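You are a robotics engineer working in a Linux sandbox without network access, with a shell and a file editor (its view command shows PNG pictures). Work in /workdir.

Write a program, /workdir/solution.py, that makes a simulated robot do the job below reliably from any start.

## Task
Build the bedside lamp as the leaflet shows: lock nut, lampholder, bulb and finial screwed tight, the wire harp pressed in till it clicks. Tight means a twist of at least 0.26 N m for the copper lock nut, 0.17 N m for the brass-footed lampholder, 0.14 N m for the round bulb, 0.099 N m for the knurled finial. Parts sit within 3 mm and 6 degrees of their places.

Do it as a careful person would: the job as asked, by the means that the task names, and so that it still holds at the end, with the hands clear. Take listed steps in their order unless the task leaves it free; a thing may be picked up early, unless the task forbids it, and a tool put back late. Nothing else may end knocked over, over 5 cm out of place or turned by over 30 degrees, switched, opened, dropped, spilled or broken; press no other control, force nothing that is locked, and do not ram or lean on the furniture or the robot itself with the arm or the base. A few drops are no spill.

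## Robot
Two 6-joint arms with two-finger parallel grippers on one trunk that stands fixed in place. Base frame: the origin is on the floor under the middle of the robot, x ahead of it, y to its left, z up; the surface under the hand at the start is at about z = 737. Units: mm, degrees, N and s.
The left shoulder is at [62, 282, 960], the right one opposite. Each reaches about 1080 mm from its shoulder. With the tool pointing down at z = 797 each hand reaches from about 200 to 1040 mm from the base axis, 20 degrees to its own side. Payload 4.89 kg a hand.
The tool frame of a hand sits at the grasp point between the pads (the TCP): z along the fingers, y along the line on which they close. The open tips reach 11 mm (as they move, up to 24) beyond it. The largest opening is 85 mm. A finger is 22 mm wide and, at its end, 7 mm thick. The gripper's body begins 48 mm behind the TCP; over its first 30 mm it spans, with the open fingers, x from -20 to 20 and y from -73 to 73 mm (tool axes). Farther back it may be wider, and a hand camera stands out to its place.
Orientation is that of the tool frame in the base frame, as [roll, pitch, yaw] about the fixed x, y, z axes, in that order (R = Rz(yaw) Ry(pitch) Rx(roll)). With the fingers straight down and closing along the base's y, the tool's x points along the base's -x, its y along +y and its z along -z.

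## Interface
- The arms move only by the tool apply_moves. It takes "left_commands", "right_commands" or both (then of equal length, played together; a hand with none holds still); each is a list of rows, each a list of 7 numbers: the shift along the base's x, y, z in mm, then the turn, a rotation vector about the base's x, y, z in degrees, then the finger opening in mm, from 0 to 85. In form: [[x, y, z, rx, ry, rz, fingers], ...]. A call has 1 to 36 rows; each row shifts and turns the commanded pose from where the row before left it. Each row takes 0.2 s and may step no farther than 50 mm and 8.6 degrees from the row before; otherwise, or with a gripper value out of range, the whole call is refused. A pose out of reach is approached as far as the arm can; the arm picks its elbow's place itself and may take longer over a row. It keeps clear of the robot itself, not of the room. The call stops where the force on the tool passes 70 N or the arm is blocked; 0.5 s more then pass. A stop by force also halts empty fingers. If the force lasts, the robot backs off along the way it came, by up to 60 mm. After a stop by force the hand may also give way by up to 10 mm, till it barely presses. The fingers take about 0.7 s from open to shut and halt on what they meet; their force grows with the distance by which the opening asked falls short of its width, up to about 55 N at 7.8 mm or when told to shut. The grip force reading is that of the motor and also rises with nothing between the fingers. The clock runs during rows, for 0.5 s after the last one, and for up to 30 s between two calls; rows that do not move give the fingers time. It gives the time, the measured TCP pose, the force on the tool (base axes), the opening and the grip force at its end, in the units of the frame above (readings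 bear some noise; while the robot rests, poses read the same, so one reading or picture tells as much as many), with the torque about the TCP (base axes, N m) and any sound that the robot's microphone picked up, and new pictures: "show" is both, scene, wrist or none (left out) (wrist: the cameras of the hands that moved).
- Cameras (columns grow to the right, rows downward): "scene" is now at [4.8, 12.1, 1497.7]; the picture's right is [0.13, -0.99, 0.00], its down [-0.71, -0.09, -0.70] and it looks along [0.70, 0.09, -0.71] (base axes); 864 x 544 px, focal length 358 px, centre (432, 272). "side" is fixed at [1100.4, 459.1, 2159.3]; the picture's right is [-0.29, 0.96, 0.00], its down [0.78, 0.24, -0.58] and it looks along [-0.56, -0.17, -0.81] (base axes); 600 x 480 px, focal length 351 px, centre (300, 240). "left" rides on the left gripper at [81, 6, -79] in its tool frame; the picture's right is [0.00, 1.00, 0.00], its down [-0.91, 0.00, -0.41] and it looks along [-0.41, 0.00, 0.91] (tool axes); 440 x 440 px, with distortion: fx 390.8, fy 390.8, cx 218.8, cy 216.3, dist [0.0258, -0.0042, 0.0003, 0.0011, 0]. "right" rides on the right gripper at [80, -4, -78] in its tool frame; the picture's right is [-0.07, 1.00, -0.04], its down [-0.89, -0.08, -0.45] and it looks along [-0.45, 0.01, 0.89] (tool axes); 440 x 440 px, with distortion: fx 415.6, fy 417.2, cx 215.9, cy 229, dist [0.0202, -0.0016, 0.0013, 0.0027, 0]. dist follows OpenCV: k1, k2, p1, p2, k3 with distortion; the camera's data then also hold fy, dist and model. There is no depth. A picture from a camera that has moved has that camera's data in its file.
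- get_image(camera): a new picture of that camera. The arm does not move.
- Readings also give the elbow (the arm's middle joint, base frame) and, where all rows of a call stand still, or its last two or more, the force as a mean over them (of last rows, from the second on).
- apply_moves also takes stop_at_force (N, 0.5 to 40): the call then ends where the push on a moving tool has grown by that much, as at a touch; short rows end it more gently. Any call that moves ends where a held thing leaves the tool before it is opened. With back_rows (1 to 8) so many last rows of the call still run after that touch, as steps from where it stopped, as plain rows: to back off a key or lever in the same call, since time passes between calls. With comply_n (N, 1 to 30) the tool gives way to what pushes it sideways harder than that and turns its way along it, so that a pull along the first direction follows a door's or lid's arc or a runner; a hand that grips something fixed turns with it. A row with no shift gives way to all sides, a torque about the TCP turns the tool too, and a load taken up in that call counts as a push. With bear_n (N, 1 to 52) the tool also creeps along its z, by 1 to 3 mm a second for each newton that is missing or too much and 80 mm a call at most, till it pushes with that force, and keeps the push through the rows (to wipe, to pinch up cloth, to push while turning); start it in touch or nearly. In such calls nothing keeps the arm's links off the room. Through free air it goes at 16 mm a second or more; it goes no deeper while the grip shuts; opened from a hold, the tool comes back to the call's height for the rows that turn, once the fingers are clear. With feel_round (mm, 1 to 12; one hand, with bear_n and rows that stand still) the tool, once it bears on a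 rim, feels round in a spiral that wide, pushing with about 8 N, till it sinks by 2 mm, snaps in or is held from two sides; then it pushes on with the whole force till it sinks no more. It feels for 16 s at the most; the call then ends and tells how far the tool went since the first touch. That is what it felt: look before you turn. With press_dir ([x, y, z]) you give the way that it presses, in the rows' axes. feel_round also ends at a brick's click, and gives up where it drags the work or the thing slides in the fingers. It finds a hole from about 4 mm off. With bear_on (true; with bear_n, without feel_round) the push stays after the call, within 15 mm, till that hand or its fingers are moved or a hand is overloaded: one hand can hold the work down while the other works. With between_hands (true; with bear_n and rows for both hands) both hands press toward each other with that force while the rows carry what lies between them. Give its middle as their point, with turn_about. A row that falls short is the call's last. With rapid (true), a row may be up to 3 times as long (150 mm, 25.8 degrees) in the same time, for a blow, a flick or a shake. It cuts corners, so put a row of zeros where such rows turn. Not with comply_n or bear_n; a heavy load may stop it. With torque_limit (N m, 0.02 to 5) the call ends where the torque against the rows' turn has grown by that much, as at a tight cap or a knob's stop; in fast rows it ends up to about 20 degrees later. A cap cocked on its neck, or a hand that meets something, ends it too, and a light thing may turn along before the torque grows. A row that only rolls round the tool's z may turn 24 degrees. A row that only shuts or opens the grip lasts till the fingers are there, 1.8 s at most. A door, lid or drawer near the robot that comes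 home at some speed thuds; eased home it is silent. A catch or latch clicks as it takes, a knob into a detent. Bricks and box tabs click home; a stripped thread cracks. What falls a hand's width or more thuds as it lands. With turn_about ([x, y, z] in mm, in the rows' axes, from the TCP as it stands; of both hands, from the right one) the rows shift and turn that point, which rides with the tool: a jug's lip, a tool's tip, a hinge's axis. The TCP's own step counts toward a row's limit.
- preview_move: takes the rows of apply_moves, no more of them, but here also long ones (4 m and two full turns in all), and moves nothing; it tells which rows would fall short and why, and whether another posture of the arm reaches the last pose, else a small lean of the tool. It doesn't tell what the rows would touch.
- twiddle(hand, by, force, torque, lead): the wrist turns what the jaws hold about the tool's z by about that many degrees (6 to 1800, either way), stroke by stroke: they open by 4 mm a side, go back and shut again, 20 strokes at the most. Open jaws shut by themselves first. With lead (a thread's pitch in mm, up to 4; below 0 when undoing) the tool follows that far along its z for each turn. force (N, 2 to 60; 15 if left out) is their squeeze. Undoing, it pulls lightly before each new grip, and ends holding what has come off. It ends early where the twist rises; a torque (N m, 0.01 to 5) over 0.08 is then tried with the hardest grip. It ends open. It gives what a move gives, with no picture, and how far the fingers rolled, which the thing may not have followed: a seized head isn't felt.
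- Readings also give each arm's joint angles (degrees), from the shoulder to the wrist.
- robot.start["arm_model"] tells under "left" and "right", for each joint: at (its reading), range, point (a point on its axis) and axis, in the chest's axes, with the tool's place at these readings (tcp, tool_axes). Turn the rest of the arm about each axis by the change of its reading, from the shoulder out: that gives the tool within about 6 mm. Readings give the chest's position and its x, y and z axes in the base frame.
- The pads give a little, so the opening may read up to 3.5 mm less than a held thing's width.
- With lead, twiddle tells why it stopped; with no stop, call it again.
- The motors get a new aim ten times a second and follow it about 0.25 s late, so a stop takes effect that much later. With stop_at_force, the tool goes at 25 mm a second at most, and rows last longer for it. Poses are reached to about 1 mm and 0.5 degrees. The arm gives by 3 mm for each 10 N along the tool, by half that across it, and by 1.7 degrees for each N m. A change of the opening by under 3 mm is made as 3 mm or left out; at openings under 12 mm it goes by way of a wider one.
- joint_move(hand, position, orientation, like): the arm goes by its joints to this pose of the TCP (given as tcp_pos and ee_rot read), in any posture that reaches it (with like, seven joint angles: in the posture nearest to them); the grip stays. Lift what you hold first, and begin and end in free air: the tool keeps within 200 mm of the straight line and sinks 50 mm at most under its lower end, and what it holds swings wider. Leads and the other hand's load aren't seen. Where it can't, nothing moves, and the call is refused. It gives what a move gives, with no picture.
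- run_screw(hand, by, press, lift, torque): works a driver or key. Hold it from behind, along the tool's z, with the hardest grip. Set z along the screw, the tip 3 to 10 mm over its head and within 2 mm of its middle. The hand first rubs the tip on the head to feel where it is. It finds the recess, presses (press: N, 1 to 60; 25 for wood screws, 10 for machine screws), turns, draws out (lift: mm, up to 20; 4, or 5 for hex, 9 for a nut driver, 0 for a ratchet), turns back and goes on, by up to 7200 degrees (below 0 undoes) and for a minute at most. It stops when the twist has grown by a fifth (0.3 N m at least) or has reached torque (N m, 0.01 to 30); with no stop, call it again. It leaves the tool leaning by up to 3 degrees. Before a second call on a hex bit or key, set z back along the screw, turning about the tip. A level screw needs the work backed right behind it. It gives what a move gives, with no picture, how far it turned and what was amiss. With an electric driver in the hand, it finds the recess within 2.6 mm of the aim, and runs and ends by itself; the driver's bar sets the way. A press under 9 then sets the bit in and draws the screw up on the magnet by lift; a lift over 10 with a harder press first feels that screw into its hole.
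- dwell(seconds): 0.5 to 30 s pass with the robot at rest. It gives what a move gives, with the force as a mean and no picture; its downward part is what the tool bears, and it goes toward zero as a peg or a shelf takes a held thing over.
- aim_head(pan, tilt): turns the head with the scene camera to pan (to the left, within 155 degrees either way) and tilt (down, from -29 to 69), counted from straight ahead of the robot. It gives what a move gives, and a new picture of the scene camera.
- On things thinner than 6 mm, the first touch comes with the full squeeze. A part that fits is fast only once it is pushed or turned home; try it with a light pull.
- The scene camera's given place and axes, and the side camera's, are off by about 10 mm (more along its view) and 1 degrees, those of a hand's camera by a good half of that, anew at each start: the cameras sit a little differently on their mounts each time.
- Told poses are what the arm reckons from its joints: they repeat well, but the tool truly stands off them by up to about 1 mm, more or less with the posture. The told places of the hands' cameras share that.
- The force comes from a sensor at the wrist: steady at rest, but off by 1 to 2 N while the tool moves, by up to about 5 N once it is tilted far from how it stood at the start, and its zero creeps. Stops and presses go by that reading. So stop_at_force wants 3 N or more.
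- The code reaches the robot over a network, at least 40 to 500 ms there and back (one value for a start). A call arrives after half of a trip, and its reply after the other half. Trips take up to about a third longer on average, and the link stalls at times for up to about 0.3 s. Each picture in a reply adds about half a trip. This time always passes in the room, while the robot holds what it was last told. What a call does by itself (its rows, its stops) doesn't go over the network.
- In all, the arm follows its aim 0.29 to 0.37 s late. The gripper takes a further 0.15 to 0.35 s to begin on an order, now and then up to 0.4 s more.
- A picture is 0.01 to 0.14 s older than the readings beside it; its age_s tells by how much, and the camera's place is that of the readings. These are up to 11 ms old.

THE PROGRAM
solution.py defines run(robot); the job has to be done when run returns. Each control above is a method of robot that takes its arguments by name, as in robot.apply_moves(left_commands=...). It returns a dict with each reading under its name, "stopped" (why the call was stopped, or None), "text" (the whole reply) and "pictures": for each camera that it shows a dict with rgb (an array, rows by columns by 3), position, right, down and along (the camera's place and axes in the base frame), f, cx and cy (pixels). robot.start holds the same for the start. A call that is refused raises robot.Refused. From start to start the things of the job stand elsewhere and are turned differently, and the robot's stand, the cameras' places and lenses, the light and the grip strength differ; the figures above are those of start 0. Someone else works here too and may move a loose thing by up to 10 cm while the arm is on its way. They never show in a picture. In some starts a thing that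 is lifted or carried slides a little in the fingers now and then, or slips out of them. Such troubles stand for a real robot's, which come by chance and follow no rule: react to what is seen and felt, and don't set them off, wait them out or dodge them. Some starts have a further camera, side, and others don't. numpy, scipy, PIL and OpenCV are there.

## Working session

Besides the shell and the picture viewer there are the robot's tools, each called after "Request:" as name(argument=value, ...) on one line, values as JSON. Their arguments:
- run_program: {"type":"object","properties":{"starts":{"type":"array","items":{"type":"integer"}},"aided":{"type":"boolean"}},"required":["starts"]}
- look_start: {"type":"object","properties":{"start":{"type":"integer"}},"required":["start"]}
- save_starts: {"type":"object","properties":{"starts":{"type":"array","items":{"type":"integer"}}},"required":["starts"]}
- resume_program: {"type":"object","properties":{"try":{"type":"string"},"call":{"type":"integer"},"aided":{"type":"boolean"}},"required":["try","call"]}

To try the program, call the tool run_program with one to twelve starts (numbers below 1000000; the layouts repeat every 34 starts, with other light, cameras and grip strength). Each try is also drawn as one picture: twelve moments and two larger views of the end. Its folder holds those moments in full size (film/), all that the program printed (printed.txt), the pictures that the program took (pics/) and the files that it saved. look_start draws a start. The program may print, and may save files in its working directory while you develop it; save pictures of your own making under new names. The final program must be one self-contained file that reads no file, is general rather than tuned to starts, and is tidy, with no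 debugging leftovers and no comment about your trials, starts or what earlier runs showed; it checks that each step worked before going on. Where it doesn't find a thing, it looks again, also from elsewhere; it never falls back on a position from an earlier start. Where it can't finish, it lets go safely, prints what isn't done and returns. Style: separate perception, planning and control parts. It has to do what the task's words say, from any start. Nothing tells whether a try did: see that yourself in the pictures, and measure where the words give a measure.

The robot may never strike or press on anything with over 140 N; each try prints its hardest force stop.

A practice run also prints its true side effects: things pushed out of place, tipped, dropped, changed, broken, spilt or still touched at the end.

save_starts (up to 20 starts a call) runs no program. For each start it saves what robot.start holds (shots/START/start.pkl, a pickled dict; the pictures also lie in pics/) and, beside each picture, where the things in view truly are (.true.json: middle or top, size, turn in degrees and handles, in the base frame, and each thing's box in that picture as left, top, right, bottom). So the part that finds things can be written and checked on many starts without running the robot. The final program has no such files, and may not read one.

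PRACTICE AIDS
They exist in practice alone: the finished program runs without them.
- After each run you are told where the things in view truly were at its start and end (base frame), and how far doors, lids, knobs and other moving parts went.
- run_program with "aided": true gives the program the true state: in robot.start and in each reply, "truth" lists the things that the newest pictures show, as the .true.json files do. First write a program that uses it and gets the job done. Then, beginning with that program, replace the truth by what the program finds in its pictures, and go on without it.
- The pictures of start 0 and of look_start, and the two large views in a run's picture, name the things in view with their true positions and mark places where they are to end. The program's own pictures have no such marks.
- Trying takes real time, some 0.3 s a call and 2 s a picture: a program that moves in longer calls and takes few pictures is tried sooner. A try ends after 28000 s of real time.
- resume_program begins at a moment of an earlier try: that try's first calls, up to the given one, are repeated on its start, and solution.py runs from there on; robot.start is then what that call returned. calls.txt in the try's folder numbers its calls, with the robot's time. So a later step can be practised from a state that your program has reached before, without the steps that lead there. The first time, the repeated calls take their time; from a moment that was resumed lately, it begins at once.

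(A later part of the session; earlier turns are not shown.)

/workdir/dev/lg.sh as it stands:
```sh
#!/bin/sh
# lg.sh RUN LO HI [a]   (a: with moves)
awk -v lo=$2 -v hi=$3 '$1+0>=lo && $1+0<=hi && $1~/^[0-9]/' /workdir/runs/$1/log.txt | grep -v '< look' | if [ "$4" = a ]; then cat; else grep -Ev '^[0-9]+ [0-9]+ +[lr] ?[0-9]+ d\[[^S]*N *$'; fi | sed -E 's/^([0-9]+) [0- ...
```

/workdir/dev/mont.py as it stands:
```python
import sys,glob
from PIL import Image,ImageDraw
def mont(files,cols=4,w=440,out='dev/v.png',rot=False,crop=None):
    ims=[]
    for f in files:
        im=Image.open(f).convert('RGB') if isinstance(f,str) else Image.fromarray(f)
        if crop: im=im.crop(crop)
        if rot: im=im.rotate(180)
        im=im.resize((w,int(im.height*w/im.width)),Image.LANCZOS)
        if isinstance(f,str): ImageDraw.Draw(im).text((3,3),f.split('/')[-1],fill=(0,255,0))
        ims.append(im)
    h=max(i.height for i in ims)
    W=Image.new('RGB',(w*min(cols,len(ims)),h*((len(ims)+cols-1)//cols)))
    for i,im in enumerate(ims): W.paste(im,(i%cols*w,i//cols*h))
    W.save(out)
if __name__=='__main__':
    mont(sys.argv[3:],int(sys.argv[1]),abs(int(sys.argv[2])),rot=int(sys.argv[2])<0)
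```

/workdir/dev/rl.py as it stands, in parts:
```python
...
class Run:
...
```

```bash
cd /workdir && W=170 dev/lg.sh 025_start54 84 127 a | grep -v "track\|plan_part" | cut -c1-150 | head -60; for r in runs/02[35]_start*; do awk '/> build/{k=$NF} /< lower/{if(k=="bulb"||k=="nut")printf "%s %s  ",k,$6}' $r/log.txt; done
```

```text
84 r 3 d[0 0 3 0 0 0] g0.0 -> [880.8 146.4 962] F[0.3 1 1.3] Tz-0.08 w53.2 42.7N 
85 r 2 d[-1.2 1.4 -0.1 -0.1 0.2 0] g0.0 -> [880.3 148 961.9] F[0.4 0.7 1.1] Tz-0.04 w53.2 42.0N 
86 r10 d[0 0 -8 0 0 0] g0.0 stop4 -> [880.4 147.9 959.2] F[0.3 0 1.2] Tz0.01 w53.2 42.0N STOP:row 9 (right touch
87 r 3 d[0 0 3 0 0 0] g0.0 -> [880.2 148 962.2] F[-0.1 0.8 0.7] Tz-0.09 w53.2 42.7N 
88 r 2 d[-2.7 -0.2 -0.1 0 -0.3 0] g0.0 -> [877.3 147.6 961.5] F[0.4 0.9 0.7] Tz-0.08 w53.2 42.8N 
89 r10 d[0 0 -8 0 0 0] g0.0 stop4 -> [877.2 147.7 959.3] F[0.1 1.7 2.4] Tz-0.15 w53.2 42.4N STOP:row 8 (right touch
90 r 3 d[0 0 3 0 0 0] g0.0 -> [877.3 147.4 962] F[-0.5 0.8 0.7] Tz-0.13 w53.2 42.4N 
91 r 2 d[-1.1 -1.2 -0.2 -0.1 0.2 0] g0.0 -> [876.3 146.8 962] F[-0.1 1.3 0.8] Tz-0.14 w53.2 42.8N 
92 r10 d[0 0 -8 0 0 0] g0.0 stop4 -> [876.2 146.5 959] F[0.9 1.3 2.3] Tz-0.07 w53.2 42.3N STOP:row 8 (right touch
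93 r 3 d[0 0 3 0 0 0] g0.0 -> [876.3 146.6 962] F[-0.1 0.6 0.2] Tz-0.09 w53.2 42.5N 
94 r 2 d[-0.7 -1.9 0.1 0.3 -0.1 0] g0.0 -> [875.7 144.1 962.1] F[0.3 1 0.6] Tz-0.09 w53.2 42.2N 
95 r10 d[0 0 -8 0 0 0] g0.0 stop4 -> [875.6 144.3 959.1] F[0.4 0.9 1.9] Tz-0.08 w53.2 42.1N STOP:row 9 (right touch
96 r 3 d[0 0 3 0 0 0] g0.0 -> [875.5 144.2 961.8] F[-0.1 0.4 1.8] Tz-0.07 w53.2 41.7N 
97 r 2 d[0.5 -1.6 0 -0.2 0.1 0] g0.0 -> [875.9 143.4 962.1] F[0.4 0.6 1.5] Tz-0.05 w53.2 42.5N 
98 r10 d[0 0 -8 0 0 0] g0.0 stop4 -> [876.7 142.9 953.4] F[1.2 -0.3 -0.3] Tz-0.09 w53.2 42.4N 
98 < enter at [-2 -1.9 -5.7]
99 r 3 d[0 0 0 0 0 0] g0.0 -> [876.7 142.9 953.8] F[2.9 0.3 0.3] Tz-0.07 w53.2 41.8N 
100 r36 d[0 0 -158.4 0 0 0] g0.0 stop4 -> [876.8 143 944.7] F[0.6 0.5 0.9] Tz-0.09 w53.2 42.6N STOP:row 5 (right touch
101 r 3 d[0 0 -1 0 0 0] g0.0 -> [876.7 142.9 944.6] F[2.9 1.4 0.5] Tz-0.12 w53.2 42.8N 
102 r 3 d[0 0.6 1 0 0 0] g0.0 -> [876.7 142.9 944.6] F[2.8 -0.6 0.8] Tz-0.12 w53.2 42.0N 
103 r36 d[0 0 -151.3 0 0 0] g0.0 stop4 -> [876.8 142.9 920.1] F[2.1 0.4 0.9] Tz-0.13 w53.2 42.0N STOP:row 8 (right touch
104 r 3 d[0 0 -1 0 0 0] g0.0 -> [876.7 143 920.1] F[2.7 -0.8 1.1] Tz-0.17 w53.2 42.6N 
105 r 3 d[-0.2 -0.6 1.1 0 0 0] g0.0 -> [876.7 142.9 920.1] F[3.8 1.6 -0.1] Tz-0.15 w53.2 41.8N 
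106 r36 d[0 0 -130.8 0 0 0] g0.0 stop4 -> [876.6 142.8 912.7] F[4.5 1.8 0.1] Tz-0.12 w53.2 42.1N STOP:row 4 (right touch
107 r 3 d[0 0 -1 0 0 0] g0.0 -> [876.6 142.8 912.7] F[3.9 1.4 1.4] Tz-0.10 w53.2 42.0N 
108 r 3 d[0.5 0.5 0.9 0 0 0] g0.0 -> [876.9 143.3 912.6] F[1.2 -0.6 0.3] Tz-0.18 w53.2 42.5N 
109 r34 d[0 0 -123.2 0 0 0] g0.0 stop4 -> [877.1 143.2 895.6] F[-0.3 -0.4 0.7] Tz-0.10 w53.2 41.9N STOP:row 6 (right touch
110 r 3 d[0 0 -1 0 0 0] g0.0 -> [876.9 143 895.9] F[1.9 0.1 0.5] Tz-0.10 w53.2 42.2N 
111 r 3 d[-0.6 -0.2 1.1 0 0 0] g0.0 -> [876.7 142.9 896.3] F[1.9 -0.1 -0.4] Tz-0.10 w53.2 42.1N 
112 r31 d[0 0 -106.9 0 0 0] g0.0 stop4 -> [876.9 142.9 890.8] F[1 0.7 1.4] Tz-0.09 w53.2 42.4N STOP:row 4 (right touch
113 r 3 d[0 0 -1 0 0 0] g0.0 -> [876.8 142.9 890.7] F[2.9 -0.6 1.5] Tz-0.17 w53.2 42.6N 
114 r 3 d[0 -0.6 1 0 0 0] g0.0 -> [876.7 142.8 890.7] F[3.7 1.4 0.2] Tz-0.13 w53.2 42.6N 
115 r29 d[0 0 -101.3 0 0 0] g0.0 stop4 -> [876.9 142.9 882.8] F[0.4 1.1 0.8] Tz-0.15 w53.2 42.3N STOP:row 4 (right touch
116 r 3 d[0 0 -1 0 0 0] g0.0 -> [876.8 142.9 882.7] F[3.4 1.7 2.1] Tz-0.12 w53.2 41.8N 
117 r 3 d[0.3 0.7 0.9 0 0 0] g0.0 -> [876.8 142.9 882.7] F[2.9 -1 0.6] Tz-0.11 w53.2 42.4N 
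118 r28 d[0 0 -93.3 0 0 0] g0.0 stop4 -> [876.9 143.1 863.4] F[1.1 0.9 0.1] Tz-0.11 w53.2 42.3N STOP:row 7 (right touch
119 r 3 d[0 0 -1 0 0 0] g0.0 -> [876.7 143 863.1] F[2.3 -0.8 1.4] Tz-0.15 w53.2 42.3N 
120 r 3 d[-0.4 -0.6 1.1 0 0 0] g0.0 -> [876.7 142.9 863.1] F[3.1 1.1 -0.7] Tz-0.10 w53.2 42.0N 
121 r23 d[0 0 -73.7 0 0 0] g0.0 stop4 -> [876.7 142.6 856.1] F[4.4 1.7 1] Tz-0.06 w53.2 42.3N STOP:row 4 (right touch
122 r 3 d[0 0 -1 0 0 0] g0.0 -> [876.7 142.6 856] F[3.9 1.3 2.7] Tz-0.06 w53.2 42.0N 
123 r 3 d[0.6 0.5 0.9 0 0 0] g0.0 -> [876.7 142.7 856] F[3.4 -1.1 1.6] Tz-0.07 w53.2 42.0N 
123 < lower over 64.1
124 r 1 d[0 0 0 0 0 0] g64.9 -> [876.4 143 856.1] F[0.3 1.1 1.6] Tz-0.11 w64.8 0.1N 
125 r 7 d[0 0 45 0 0 0] g64.9 -> [876.4 143 900.8] F[0 -0.4 0.6] Tz0.01 w64.8 0.0N 
126 < find_on_lamp 0.79 over seat -0.1 cup mid[883.2 146.6 772.3] tilt0.1 dir0 ERR[-1.8 0.6 0.3] Ttilt0 Tyaw16.0
126 > build =========== barrel
126 < plan_site [760.4 145 744.8] []
126 > slide_lamp 
126 > take left foot tool [882.8 147.1 934.1] ax[4.8 -1.3 -57.1] yaw165.0 lean5 cost0 held[15.7 0 189]
127 r28 d[-397.3 -603.1 189 -11.6 43.3 -29.9] g64.9 -> [479 -459.8 1090.2] F[0.3 0.6 -0.5] Tz-0.01 w64.8 0.0N 
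nut -1.1  bulb 0.8  nut -0.9  bulb 0.6  nut -2.0  nut -1.8  bulb 1.1  nut -2.6  bulb -0.1  nut -1.6  bulb 0.7  nut -0.8  bulb 1.7  nut -1.5  bulb -3.0  bulb 1.9  nut -1.4  bulb -0.9  nut 0.2  bulb 1.7  nut -0.5  bulb -0.0  nut -1.5  bulb -2.4  
```

```bash
cd /workdir && cat dev/tw.sh; grep -n "tighten\|screw_down\|SNAG" runs/025_start51/log.txt | head -24 | cut -d: -f2 | cut -c1-60 | tr '\n' ';'
```

```text
#!/bin/sh
# tw.sh RUN LO HI : twist curve
/workdir/dev/lg.sh $1 $2 $3 a | grep -E "^[0-9]+ [lr] ?[0-9]" | awk -v k=${4:-1} '{match($0,/d\[[^]]*\]/); d=substr($0,RSTART,RLENGTH); n=split(d,a," "); gsub(/\]/,"",a[n]); s+=a[n]; match($0,/Tz[-0-9.]*/); t=substr($0,RSTART+2,RLENGTH-2); if (NR%k==0) printf "%.0f:%d ", -s, t*100}'; echo
268 582 > screw_down ;282 605 > tighten ;296 621 < tighten 0.03 (0.0s);300 630 > tighten ;314 646 < tighten 0.04 (0.1s);326 674 > tighten ;340 691 < tighten 0.04 (0.1s);344 700 > tighten ;358 716 < tighten 0.04 (0.1s);373 769 > tighten ;407 806 < tighten 0.32 (0.2s);411 814 > tighten ;445 850 < tighten 0.3 (0.1s);449 857 > tighten ;483 892 < tighten 0.31 (0.1s);487 898 > tighten ;521 934 < tighten 0.31 (0.1s);525 940 > tighten ;559 976 < tighten 0.28 (0.2s);563 983 > tighten ;597 1019 < tighten 0.29000000000000004 (0.2s);597 1019 !!SNAG in screw_down the nut does not get tight;619 1061 > screw_down ;633 1080 > tighten ;
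```

```bash
cd /workdir && dev/tw.sh 025_start51 377 407; dev/tw.sh 025_start51 415 445; W=150 dev/lg.sh 025_start51 376 381 a;  W=150 dev/lg.sh 025_start51 404 412 a; grep "< tighten\|screw_down\|SNAG" runs/025_start51/log.txt | sed -n '13,40p' | awk '{printf "%s %s %s; ",$1,$4,substr($5,1,4)}'; cat > /tmp/a.py <<'E'
from rl import *
for name in ['025_start51','025_start50']:
    R=Run(name);out=[];last=None
    for l in R.looks:
        d={t['name']:t for t in l['truth']}
        if 'harp saddle' in d and d['harp saddle']['centre'][2]>850:
            k=tuple(d.get(n,{}).get('yaw') for n in('round lamp foot','harp saddle','copper lock nut','brass-footed lampholder','round bulb'))+(d.get('copper lock nut',{}).get('centre',[0,0,0])[2],)
            if k!=last: out.append((l['n'],*k))
            last=k
    print(name,out)
E
dev/py /tmp/a.py
```

```text
-0:-1 -0:-2 4:9 7:13 10:13 14:13 18:21 21:19 24:25 28:26 32:30 35:34 38:31 42:26 46:18 49:21 52:17 56:10 60:7 63:-2 66:4 70:7 74:15 77:28 80:38 84:30 88:26 91:21 94:18 98:11 98:-2 
-0:0 -0:0 4:24 7:26 10:26 14:21 18:18 21:9 24:11 28:4 32:-9 35:7 38:24 42:30 46:27 49:24 52:20 56:16 60:12 63:9 66:3 70:6 74:14 77:28 80:35 84:28 88:20 91:24 94:9 98:10 98:-3 
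376 l 3 d[0 0 0 0 0 0] g28.8 -> [733.6 91.9 921.6] F[-0.6 0.1 0.2] Tz-0.01 w29.2 0.2N 
377 l 1 d[0 0 0 0 0 0] g0.0 -> [733.7 91.9 921.7] F[0.2 0.4 0.2] Tz-0.01 w21.4 32.1N 
378 l 4 d[0 0 -6 0 0 0] g0.0 -> [733.7 91.9 921.6] F[-2.3 1 11.8] Tz-0.02 w21.4 32.3N 
379 l 1 d[0 0 0 0 0 -3.5] g0.0 -> [733.7 91.9 921.5] F[-2.3 1.4 11.3] Tz0.09 w21.4 31.7N 
380 l 1 d[0 0 0 0 0 -3.5] g0.0 -> [733.7 91.9 921.5] F[-2.2 0.8 12.3] Tz0.13 w21.4 31.5N 
381 l 1 d[0 0 0 0 0 -3.5] g0.0 -> [733.7 91.9 921.4] F[-2.2 1 12.6] Tz0.13 w21.4 32.1N 
404 l 1 d[0 0 0 0 0 -3.5] g0.0 -> [733.6 91.8 916.7] F[-0.8 0.3 4] Tz0.21 w22.6 31.5N 
405 l 1 d[0 0 0 0 0 -3.5] g0.0 -> [733.6 91.8 916.6] F[-0.5 0.1 3.2] Tz0.18 w22.6 31.6N 
406 l 1 d[0 0 0 0 0 -3.5] g0.0 -> [733.6 91.8 916.5] F[-0.4 -0.2 3.6] Tz0.11 w22.2 31.6N 
407 l 4 d[0 0 6 0 0 0] g0.0 -> [733.5 91.8 916.5] F[-0.8 -0.7 -7.1] Tz-0.02 w22.2 31.6N 
407 < tighten 0.32
408 l 1 d[0 0 0 0 0 0] g28.8 -> [733.8 91.9 916.5] F[-0.5 -0.2 1.1] Tz-0.02 w29.2 0.0N 
409 l14 d[0 0 0 0 0 317.8] g28.8 -> [733.1 91.7 920.8] F[-0.5 0.2 0.1] Tz-0.01 w29.2 0.0N 
410 l 1 d[0 0 0 0 0 0] g17.8 -> [733.4 92.3 921.6] F[-0.4 3 0.6] Tz-0.03 w22.2 18.8N 
411 l36 d[0 0 -0.8 0 0 -282.9] g17.8 torq0.08 -> [733.5 92.3 921.6] F[0.8 0.6 0.6] Tz-0.11 w21.4 17.6N STOP:row 3 (left torque grew by the amount aske
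411 > tighten 
412 l 1 d[0 0 0 0 0 0] g28.8 -> [733.6 92.3 921.6] F[0 0.4 0.6] Tz-0.01 w29.2 0.1N 
619 screw_down ; 667 tighten 0.3; 705 tighten 0.29; 743 tighten 0.29; 781 tighten 0.32; 819 tighten 0.30; 857 tighten 0.31; 895 tighten 0.33; 895 screw_down 0.33; 953 screw_down ; 1004 tighten 0.55; 1004 screw_down 0.55; 1039 screw_down ; 1083 tighten 0.53; 1083 screw_down 0.53; 1196 screw_down ; 1261 tighten 0.26; 1261 screw_down 0.26; 025_start51 [(223, -43.0, 30.0, -46.0, 66.0, -103.0, 740.0), (244, -43.0, 30.0, -31.0, 66.0, -103.0, 943.0), (255, -43.0, 30.0, -31.0, 66.0, -103.0, 908.0), (602, -50.0, 21.0, -46.0, 66.0, -103.0, 902.0), (898, -91.0, -21.0, -89.0, 66.0, -103.0, 902.0), (910, -91.0, -21.0, -89.0, -140.0, -103.0, 902.0), (925, -91.0, -21.0, -89.0, -144.0, -103.0, 902.0), (940, -91.0, -21.0, -89.0, 116.0, -103.0, 902.0), (1007, -92.0, -21.0, -89.0, 158.0, -103.0, 902.0), (1017, -92.0, -21.0, -89.0, 158.0, -7.0, 902.0), (1086, -93.0, -22.0, -90.0, 157.0, 79.0, 902.0), (1264, -93.0, -22.0, -90.0, 157.0, 78.0, 902.0)]
025_start50 [(242, 73.0, -15.0, 42.0, -103.0, -78.0, 750.0), (262, 73.0, -15.0, 57.0, -103.0, -78.0, 958.0), (272, 73.0, -15.0, 57.0, -103.0, -78.0, 921.0), (349, 70.0, -20.0, 123.0, -103.0, -78.0, 916.0), (359, 70.0, -20.0, 123.0, -20.0, -78.0, 916.0), (371, 70.0, -20.0, 123.0, -45.0, -78.0, 916.0), (385, 70.0, -20.0, 123.0, -145.0, -78.0, 916.0), (449, 66.0, -23.0, 120.0, 164.0, -78.0, 916.0), (458, 66.0, -23.0, 120.0, 164.0, -24.0, 916.0), (477, 67.0, -23.0, 120.0, 164.0, -24.0, 916.0), (528, 64.0, -25.0, 118.0, 162.0, -44.0, 916.0)]
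```

```bash
cd /workdir && wc -l src/*.py && cat src/10_models.py
```

```text
   134 src/00_head.py
   371 src/10_models.py
   806 src/20_perception.py
   552 src/30_planning.py
   286 src/40_control.py
   498 src/50_job.py
  2647 total


# ======================================================================================
# Models: the parts
# ======================================================================================

GRAIN = 2.5  # spacing of the sample points on a shape

# How each material looks beside the grey mat: log(red / green), log(blue / green), log(brightness).
MATERIALS = {
    'brass': (0.18, -0.56, -0.2), 'maple': (0.12, -0.28, 0.05), 'walnut': (0.24, -0.18, -0.62),
    'copper': (0.42, -0.31, -0.25), 'teal': (-0.52, 0.08, -0.45), 'linen': (0.04, -0.1, 0.0),
    'beech': (0.2, -0.28, -0.05), 'white': (0.0, 0.01, 0.45), 'steel': (0.0, -0.01, 0.15),
    'black': (-0.01, 0.04, -0.95),
}
MATERIAL_NAMES = [*MATERIALS, 'hole']


def _shares(size):
    count = max(1, int(np.ceil(size / GRAIN)))
    return (np.arange(count) + 0.5) / count


def lathe(profile, material, pose=Pose(), sides=32, stretch=(1, 1, 1), rounded=False):
    """Edge and surface samples of a turned solid.

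    The profile is a closed loop of (radius, height[, material from here on]) that runs out
    along the bottom, up the outside and back along the top; the closing piece is the bore.
    A line shows where a material is named, and at corners that aren't rounded. An edge sample holds its
    place, its span, the normals of its two faces and whether it is a line; a surface sample its place,
    area vector and material.
    """
    ring = np.array([heading((k + 0.5) * 360 / sides) for k in range(sides)])
    grid = pose(np.array([(ring * v[0] + Z * v[1]) * stretch for v in profile]))
    above = np.roll(grid, -1, 0)
    beside, opposite = np.roll(grid, -1, 1), np.roll(above, -1, 1)
    areas = np.cross(opposite - grid, above - beside) / 2
    normals = unit(areas)
    paints = list(itertools.accumulate(profile, lambda last, v: v[2] if len(v) > 2 else last, initial=material))[1:]
    paints[-1] = 'hole'
    edges, skin = [], []
    bore = len(profile) - 1
    for i in range(len(profile)):
        rim = (beside[i], normals[min(i, bore - 1)], normals[max(i - 1, 0)], len(profile[i]) > 2 or i in (0, bore))
        rib = (above[i], normals[i], np.roll(normals[i], 1, 0), False)
        for end, first, second, seam in (rim, rib) if i < bore else (rim,):
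            span = end - grid[i]
            sharp = (seam | ((first * second).sum(1) < 0.72)) & (i == 0 or not rounded)
            shares = _shares(length(span).max())
            edges += [np.c_[grid[i] + s * span, span / len(shares), first, second, sharp] for s in shares if span.any()]
        across = max(length(beside[i] - grid[i]).max(), length(opposite[i] - above[i]).max())
        cells = list(itertools.product(_shares(length(above[i] - grid[i]).max()), _shares(across)))
        for a, b in cells if across else ():
            points = (1 - a) * ((1 - b) * grid[i] + b * beside[i]) + a * ((1 - b) * above[i] + b * opposite[i])
            skin.append(np.c_[points, areas[i] / len(cells), np.full(sides, MATERIAL_NAMES.index(paints[i]))])
    return np.vstack(edges), np.vstack(skin)


def tube(bore, radius, low, high, material, pose=Pose(), **options):
    return lathe([(bore, low), (radius, low), (radius, high), (bore, high)], material, pose, **options)


def box(low, high, material):
    half = (np.array(high) - low) / 2
    middle = Pose((half + low) * [1, 1, 0])
    return tube(0, 2 ** 0.5, low[2], high[2], material, middle, sides=4, stretch=(half[0], half[1], 1))


def wire(points, radius, material):
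    points = np.array(points, float)
    pieces = []
        edges, skin = tube(0, radius, 0, length(b - a), material, Pose(a, swing(Z, b - a)), sides=10)
        pieces.append((edges[abs(unit(edges[:, 3:6]) @ unit(b - a)) > 0.9], skin))
    return pieces


def arc(radius, centre, low, high, count=10):
    """Profile points of a sphere between two heights."""
    angles = np.linspace(*np.arcsin((np.array([low, high]) - centre) / radius), count)
    return [(round(radius * np.cos(a), 3), centre + radius * np.sin(a)) for a in angles]


class Shape:
    """Solids joined into one body, at the kit's nominal size."""

    def __init__(self, *solids):
        self.edges = np.vstack([edges for edges, _ in solids])
        self.skin = skin = np.vstack([skin for _, skin in solids])
        self.points = skin[:, :3]
        outside = length(skin[:, 3:6]) * (skin[:, 6] < len(MATERIALS))
        self.spots = skin[np.sort(np.random.default_rng(0).choice(len(skin), 400, p=outside / outside.sum()))]
        self.middle = (self.edges[:, :3].min(0) + self.edges[:, :3].max(0)) / 2
        self.height = self.edges[:, 2].max()
        self.reach = length(self.points - self.middle).max()

    def solid(self, pose=Pose()):
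        """The shape as one solid of a larger body."""
        edges, skin = self.edges.copy(), self.skin.copy()
        for table, width in ((edges, 12), (skin, 6)):
            table[:, :width] = (table[:, :width].reshape(-1, 3) @ pose.R.T).reshape(-1, width)
            table[:, :3] += pose.p
        return edges, skin


BORE = 5.45
FOOT_RADIUS, FOOT_HEIGHT, ROD_RADIUS, ROD_TOP = 62, 22, 4.9, 189.5
SADDLE_SEAT, SOCKET_X, SOCKET_TOP = 162, 36, 16
HARP_HUB, HARP_TOP = 124.5, 135
SHADE_HUB = 92
GLOBE_RADIUS, GLOBE_CENTRE, CAP_RADIUS, CAP_PITCH = 22.6, 47.8, 6.2, 2.8

FOOT = Shape(lathe([(0, 0), (FOOT_RADIUS, 0), (FOOT_RADIUS, 11), (48, 18), (25, FOOT_HEIGHT),
                    (ROD_RADIUS, FOOT_HEIGHT, 'brass'), (ROD_RADIUS, ROD_TOP), (0, ROD_TOP)], 'walnut', sides=48))
CUP = Shape(lathe([(BORE, 0), (28, 0), (28, 7.6), (20, 10), (11, 12), (BORE, 12)], 'brass'))
BARREL = Shape(lathe([(BORE, 0), (19.2, 0), (24, 7.4), (24, 20.6), (19.2, 28), (BORE, 28)], 'maple'))
RING = Shape(lathe([(BORE, 0), (14.3, 0), (14.3, 7.2), (13.6, 8), (BORE, 8)], 'brass'))
BALL = Shape(lathe([(BORE, 0), *arc(26.1, 22, 0, 44), (BORE, 44)], 'teal'))
CONE = Shape(lathe([(BORE, 0), (21, 0), (21, 8.7), (11.9, 26), (BORE, 26)], 'walnut'))
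SLEEVE = Shape(tube(BORE, 10, 0, 14, 'black'))
NUT = Shape(tube(5.15, 11.4, 0, 10, 'copper'))
SADDLE = Shape(tube(BORE, 10.4, 0, 9, 'steel'), box((8, -6.3, 0), (42.2, 6.3, 2.8), 'steel'),
               box((-42.2, -6.3, 0), (-8, 6.3, 2.8), 'steel'),
               *(tube(2.55, 6.3, 2.8, SOCKET_TOP, 'steel', Pose(X * x), sides=20) for x in (-SOCKET_X, SOCKET_X)))
HOLDER = Shape(lathe([(5.1, 0), (12.5, 0), (15.5, 4), (15.5, 9, 'white'), (15.5, 42), (7.5, 42)], 'brass'))
BULB = Shape(lathe([(0, 0), (4.2, 0), (CAP_RADIUS, 2.3), (CAP_RADIUS, 15), (9.5, 24.5, 'white'),
                    *arc(GLOBE_RADIUS, GLOBE_CENTRE, 28.5, 70, 13), (0, 70.4)], 'steel'))
FINIAL = Shape(lathe([(3.1, 0), (9, 0), (9, 8.5), (3.8, 12.3), (6.8, 16.8), (6.8, 19.8), (0, 27.7)], 'brass',
                     sides=20, rounded=True))
HARP_BOW = ((SOCKET_X, 0), (35.7, 26), (42, 64), (34.9, 97.7), (29.2, 104.9), (9, 119.3))
HARP = Shape(tube(0, 9, 115.3, HARP_HUB, 'brass', sides=20), tube(0, 2.8, HARP_HUB, HARP_TOP, 'brass', sides=12),
             *(piece for side in (-1, 1) for piece in wire([(side * x, 0, z) for x, z in HARP_BOW], 1.9, 'brass')))
BLOCK = Shape(box((-82, -18, 0), (82, 18, 31), 'beech'))
SHADE = Shape(lathe([(72, 0), (74, 0), (74, 5.5, 'linen'), (50, 89, 'teal'), (49.6, 96), (46.7, 96)], 'teal', sides=48),
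              tube(3.65, 11, SHADE_HUB - 3, SHADE_HUB, 'brass', sides=20),
              *(piece for yaw in (0, 120, 240)
                for piece in wire([heading(yaw) * r + Z * (SHADE_HUB - 1) for r in (11, 48)], 1.9, 'brass')))
HARP_IN_BLOCK = (-30.5, 0, 4)
LEAFLET_LENGTH = 350

# The work place, measured from the block that is screwed to it: x away from the robot, y to its left.
MAT = np.array([(-283, -123), (95, 525)])
OWN_BENCH = np.array([(-305, -290), (260, 580)])


def neighbours_height(x, y):
    """How high the things of the neighbouring work places may stand: a rack, and leaflets that lean back."""
    left, right = np.clip(1.75 * (x + 70), 0, 310) * (y > 598), np.clip(1.75 * (x - 60), 0, 310) * (y < -265)
    return np.maximum(left + right, 135 * (((y > 582) & (x < -90)) | (y > 620) | (y < -480)))


@dataclass(eq=False)
class Hold:
    """A round stretch of a part on which the pads can bear: its width and the ends of its axis."""
    width: float
    ends: np.ndarray
    cost: float = 0


def waist(width, low, high, x=0, cost=0):
    return Hold(width, np.array([(x, 0, low), (x, 0, high)]), cost)


@dataclass(eq=False)
class Kind:
    """A kind of part. Its own z is up on the finished lamp."""
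    name: str
    shape: Shape
    holds: list = field(default_factory=lambda: [waist(0, 0, 0)])
    squeeze: float = 85  # by how much less than its width the fingers are asked to close
    rests: tuple = (0,)  # tilts in which it is laid out
    fallen: tuple = ()  # further tilts in which it may come to rest
    period: int = 0  # turn about z after which it looks the same; 0 if round
    reversible: bool = False  # the same either way up
    rolls: tuple = ()  # if it is a sphere: the tilts worth trying
    perches: bool = False  # sits so loosely on its thread that it is started before it is let go
    most_lean: float = 100  # of the hand that sets it on the lamp
    contrast: float = 1  # how well its edges stand out from the mat


KINDS = {kind.name: kind for kind in (
    Kind('foot', FOOT, [waist(10, 172, 189)]),
    Kind('block', BLOCK, period=180),
    Kind('cup', CUP, [waist(54, 0, 7.6)], fallen=(90, 162, 180)),
    Kind('barrel', BARREL, [waist(46, 7.4, 20.6)], fallen=(90,), reversible=True),
    Kind('ring', RING, [waist(28.5, 0, 8)], fallen=(90,), reversible=True),
    Kind('ball', BALL, [waist(50, 18, 26)], fallen=(45, 90), reversible=True, rolls=(0, 30, 45, 60, 75, 90)),
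    Kind('cone', CONE, [waist(40, 0, 8.7)], fallen=(90, 118, 180)),
    Kind('sleeve', SLEEVE, [waist(19, 0, 14)], fallen=(90,), reversible=True),
    Kind('saddle', SADDLE, [waist(20, 0, 9), *(waist(12.6, 0, SOCKET_TOP, x, 40) for x in (-SOCKET_X, SOCKET_X))],
         fallen=(90, 180), period=180, contrast=0.55),
    Kind('nut', NUT, [waist(23, 0, 10)], fallen=(90,), reversible=True),
    Kind('lampholder', HOLDER, [waist(31, 20, 40)], rests=(90,), fallen=(0, 180), perches=True, most_lean=3),
    Kind('bulb', BULB, [waist(45, GLOBE_CENTRE - 4, GLOBE_CENTRE + 4)], squeeze=5, rests=(70, 107),
         rolls=(52, 70, 88, 107)),
    Kind('harp', HARP, [waist(18, 115.3, HARP_HUB), waist(5.6, HARP_HUB, HARP_TOP, cost=25)], fallen=(86,), period=180),
    Kind('shade', SHADE, [Hold(4, np.outer((19, 35), heading(yaw)) + Z * (SHADE_HUB - 1)) for yaw in (0, 120, 240)],
         period=120, most_lean=12),
    Kind('finial', FINIAL, [waist(17.8, 0, 8.5)], squeeze=5, rests=(100,), fallen=(0,), perches=True, most_lean=3,
         contrast=0.8),
)}


@dataclass
class Thread:
    pitch: float
    travel: float  # from where the part rests when it is set on, down to its seat
    tight: float  # the twist that the task asks for
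    nudge: float = 1.5  # the step of the last turns
    lean: float = 1.5  # how far the hand's aim is lowered during them


@dataclass
class Step:
    """One panel of the leaflet. Heights are those of the part's underside over the table."""
    kind: Kind
    seat: float
    entry: float = ROD_TOP  # where it first meets what it goes on
    thread: Thread = None

    @property
    def landing(self):
        return self.seat + (self.thread.travel if self.thread else 0)


STEPS = [Step(KINDS[name], *rest) for name, *rest in (
    ('cup', 22), ('barrel', 34), ('ring', 62), ('ball', 70), ('ring', 114), ('cone', 122), ('sleeve', 148),
    ('saddle', SADDLE_SEAT),
    ('nut', 171, ROD_TOP, Thread(1.0, 7.2, 0.26, nudge=3.5, lean=6)),
    ('lampholder', 182.8, ROD_TOP, Thread(1.0, 4.4, 0.17)),
    ('bulb', 206.6, 225, Thread(CAP_PITCH, 7.8, 0.14)),
    ('harp', 165.4, SADDLE_SEAT + SOCKET_TOP),
    ('shade', 202.4, 213),
    ('finial', 293.4, 300.5, Thread(1.0, 6.5, 0.099)),
)]


class Thing:
    """A part of some kind, at a pose and a scale."""

    def __init__(self, kind, pose, scale):
        self.kind, self.shape, self.pose, self.scale = kind, kind.shape, pose, scale
        self.middle = self.place(self.shape.middle)
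        self.handle = self.place(kind.holds[0].ends.mean(0))
        self.reach = self.shape.reach * scale

    def place(self, points):
        return self.pose(np.asarray(points) * self.scale)

    @cached_property
    def points(self):
        return self.place(self.shape.points)

    @cached_property
    def footprint(self):
        return cv2.convexHull(self.points[:, :2].astype('f'))

    @property
    def tilt(self):
        return angle_between(self.pose.axis, Z)

    @property
    def lying(self):
        return abs(self.pose.axis[2]) < 0.95

    def at(self, pose):
        return Thing(self.kind, pose, self.scale)

    def resting(self, spot):
        """The thing with its middle over the spot and its lowest point at the spot's height."""
        low = self.place(self.shape.edges[:, :3])[:, 2].min()
        return self.at(self.pose.shifted(spot - np.r_[self.middle[:2], low]))

    def flipped(self):
        return self.at(self.pose.turned(turn(self.pose.R[:, 0] * 180), self.middle))


# ======================================================================================
# Models: the robot
# ======================================================================================

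SIDES = {'left': 1, 'right': -1}
WIDE_OPEN = 85
PAD_HALF, PAD_LENGTH, PAD_THICK = 11, 37, 7
ARM_BASE = np.array([60.0, 420.0, 960.0])  # of the left arm; the right one is its mirror image
UPPER_ARM, FOREARM, WRIST_SIDE, WRIST_LINK, HAND_LENGTH = 425, 392, 134, 100, 242
JOINT_RANGE = np.array([(-60, 80), (-40, 105), (14, 150), (20, 215), (22, 142), (-172, 172)])  # as far as used
HAND_SPHERES = np.array([(0, 0, -5, 45), (0, 0, -60, 72), (0, 0, -110, 62), (0, 0, -180, 52), (82, 0, -95, 34)])
HAND_CAMERA = np.array([80, 0, -77])
HAND_GAZE = np.array([-0.37, 0, 0.93])  # the middle of what the camera sees beside the fingers
LINK_RADIUS = 50


def fingertip(opening):
    """How far beyond the tool's centre point the fingers reach."""
    return -33 + np.sqrt(57 ** 2 - (opening / 2 - 6) ** 2)


def finger_boxes(opening):
    """Opposite corners of the pads, of their backs and of the last joints."""
    tip, half = fingertip(opening), opening / 2
    return [((-x, side * half, tip - far), (x, side * (half + thick), tip - near))
            for x, thick, near, far in ((PAD_HALF, PAD_THICK, 0, PAD_LENGTH), (PAD_HALF, 14, 7, 45), (19, 30, 40, 55))
            for side in (-1, 1)]


def box_points(boxes, spacing):
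    """Points on the faces of boxes."""
    points = []
    for corners in boxes:
        lines = [np.linspace(a, b, int(abs(b - a) / spacing) + 2) for a, b in zip(*corners)]
        grid = np.stack(np.meshgrid(*lines), -1).reshape(-1, 3)
        points.append(grid[((grid == corners[0]) | (grid == corners[1])).any(1)])
    return np.vstack(points)


HAND_POINTS = np.vstack([
    [38 * heading(yaw) - Z * back for yaw in range(0, 360, 12) for back in range(96, 225, 9)],  # the body
    box_points([((-20, -26, -62), (20, 26, -48)), ((-20, -38, -78), (20, 38, -62)),
                ((-31, -42, -100), (31, 42, -78)),  # the palm
                ((-58, -20, -120), (-30, 20, -81)), ((36, -12, -140), (80, 12, -108)),  # the plug and the bracket
                ((64, -21, -112), (88, 21, -74)), ((80, -21, -112), (101, 21, -80))], 9)])  # the camera


@lru_cache(maxsize=None)
def finger_points(opening):
    """Points on the fingers and on the outer links that drive them."""
    boxes, tip = finger_boxes(opening), fingertip(opening)
    crank = np.radians(33) - np.arcsin((opening / 2 - 6) / 57)
    knuckle = (37 + 32 * np.cos(crank), -82 + 32 * np.sin(crank))
    links = np.vstack([np.linspace((opening / 2 + 31, tip - 47), knuckle, 8), np.linspace(knuckle, (42, -98), 5)])
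    return np.vstack([box_points(boxes[:4], 4), box_points(boxes[4:], 7),
                      [(x, side * y, z) for y, z in links for side in (-1, 1) for x in (-14, -7, 0, 7, 14)]])


@dataclass
class Posture:
    joints: np.ndarray
    links: np.ndarray  # centres of the spheres that hold the forearm and the wrist
    tool: Pose

    @property
    def spheres(self):
        return np.vstack([np.c_[self.links, np.full(len(self.links), LINK_RADIUS)],
                          np.c_[self.tool(HAND_SPHERES[:, :3]), HAND_SPHERES[:, 3]]])


def shoulder(hand):
    return ARM_BASE * [1, SIDES[hand], 1]


def posture(hand, tool, slack=0):
    """The arm's elbow-up posture for a tool pose, or None if that is out of the joints' range."""
    mirror = np.array([1, SIDES[hand], 1])
    z, x = tool.axis * mirror, tool.R[:, 0] * mirror
    wrist = tool.p * mirror - HAND_LENGTH * z - ARM_BASE
    swivel = bearing(wrist) + np.degrees(np.arcsin(min(WRIST_SIDE / length(wrist[:2]), 1)))
    out, side = heading(swivel), heading(swivel + 90)
    pitch = np.arctan2(-z[2], z @ out)
    link = np.sin(pitch) * out + np.cos(pitch) * Z
    ahead, up = (wrist - WRIST_LINK * link) @ out, wrist[2] - WRIST_LINK * link[2]
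    bend = np.arccos(np.clip((ahead ** 2 + up ** 2 - UPPER_ARM ** 2 - FOREARM ** 2) / (2 * UPPER_ARM * FOREARM), -1, 1))
    lift = np.arctan2(ahead, up) - np.arctan2(FOREARM * np.sin(bend), UPPER_ARM + FOREARM * np.cos(bend))
    roll = np.arctan2(np.linalg.det([link, x, z]), -link @ x)
    joints = np.r_[-swivel, np.degrees([lift, bend, lift + bend + np.pi / 2 - pitch, np.arccos(-z @ side), roll])]
    if (joints < JOINT_RANGE[:, 0] - slack).any() or (joints > JOINT_RANGE[:, 1] + slack).any():
        return None
    elbow, end = UPPER_ARM * (np.sin(lift) * out + np.cos(lift) * Z), ahead * out + up * Z
    links = [end + (elbow - end) * share for share in (1, 0.8, 0.6, 0.4, 0.2, 0)]
    links += [end - side * WRIST_SIDE / 2, wrist - 115 * link, wrist - 50 * link, wrist - 15 * z]
    return Posture(joints, (np.array(links) + ARM_BASE) * mirror, tool)
```

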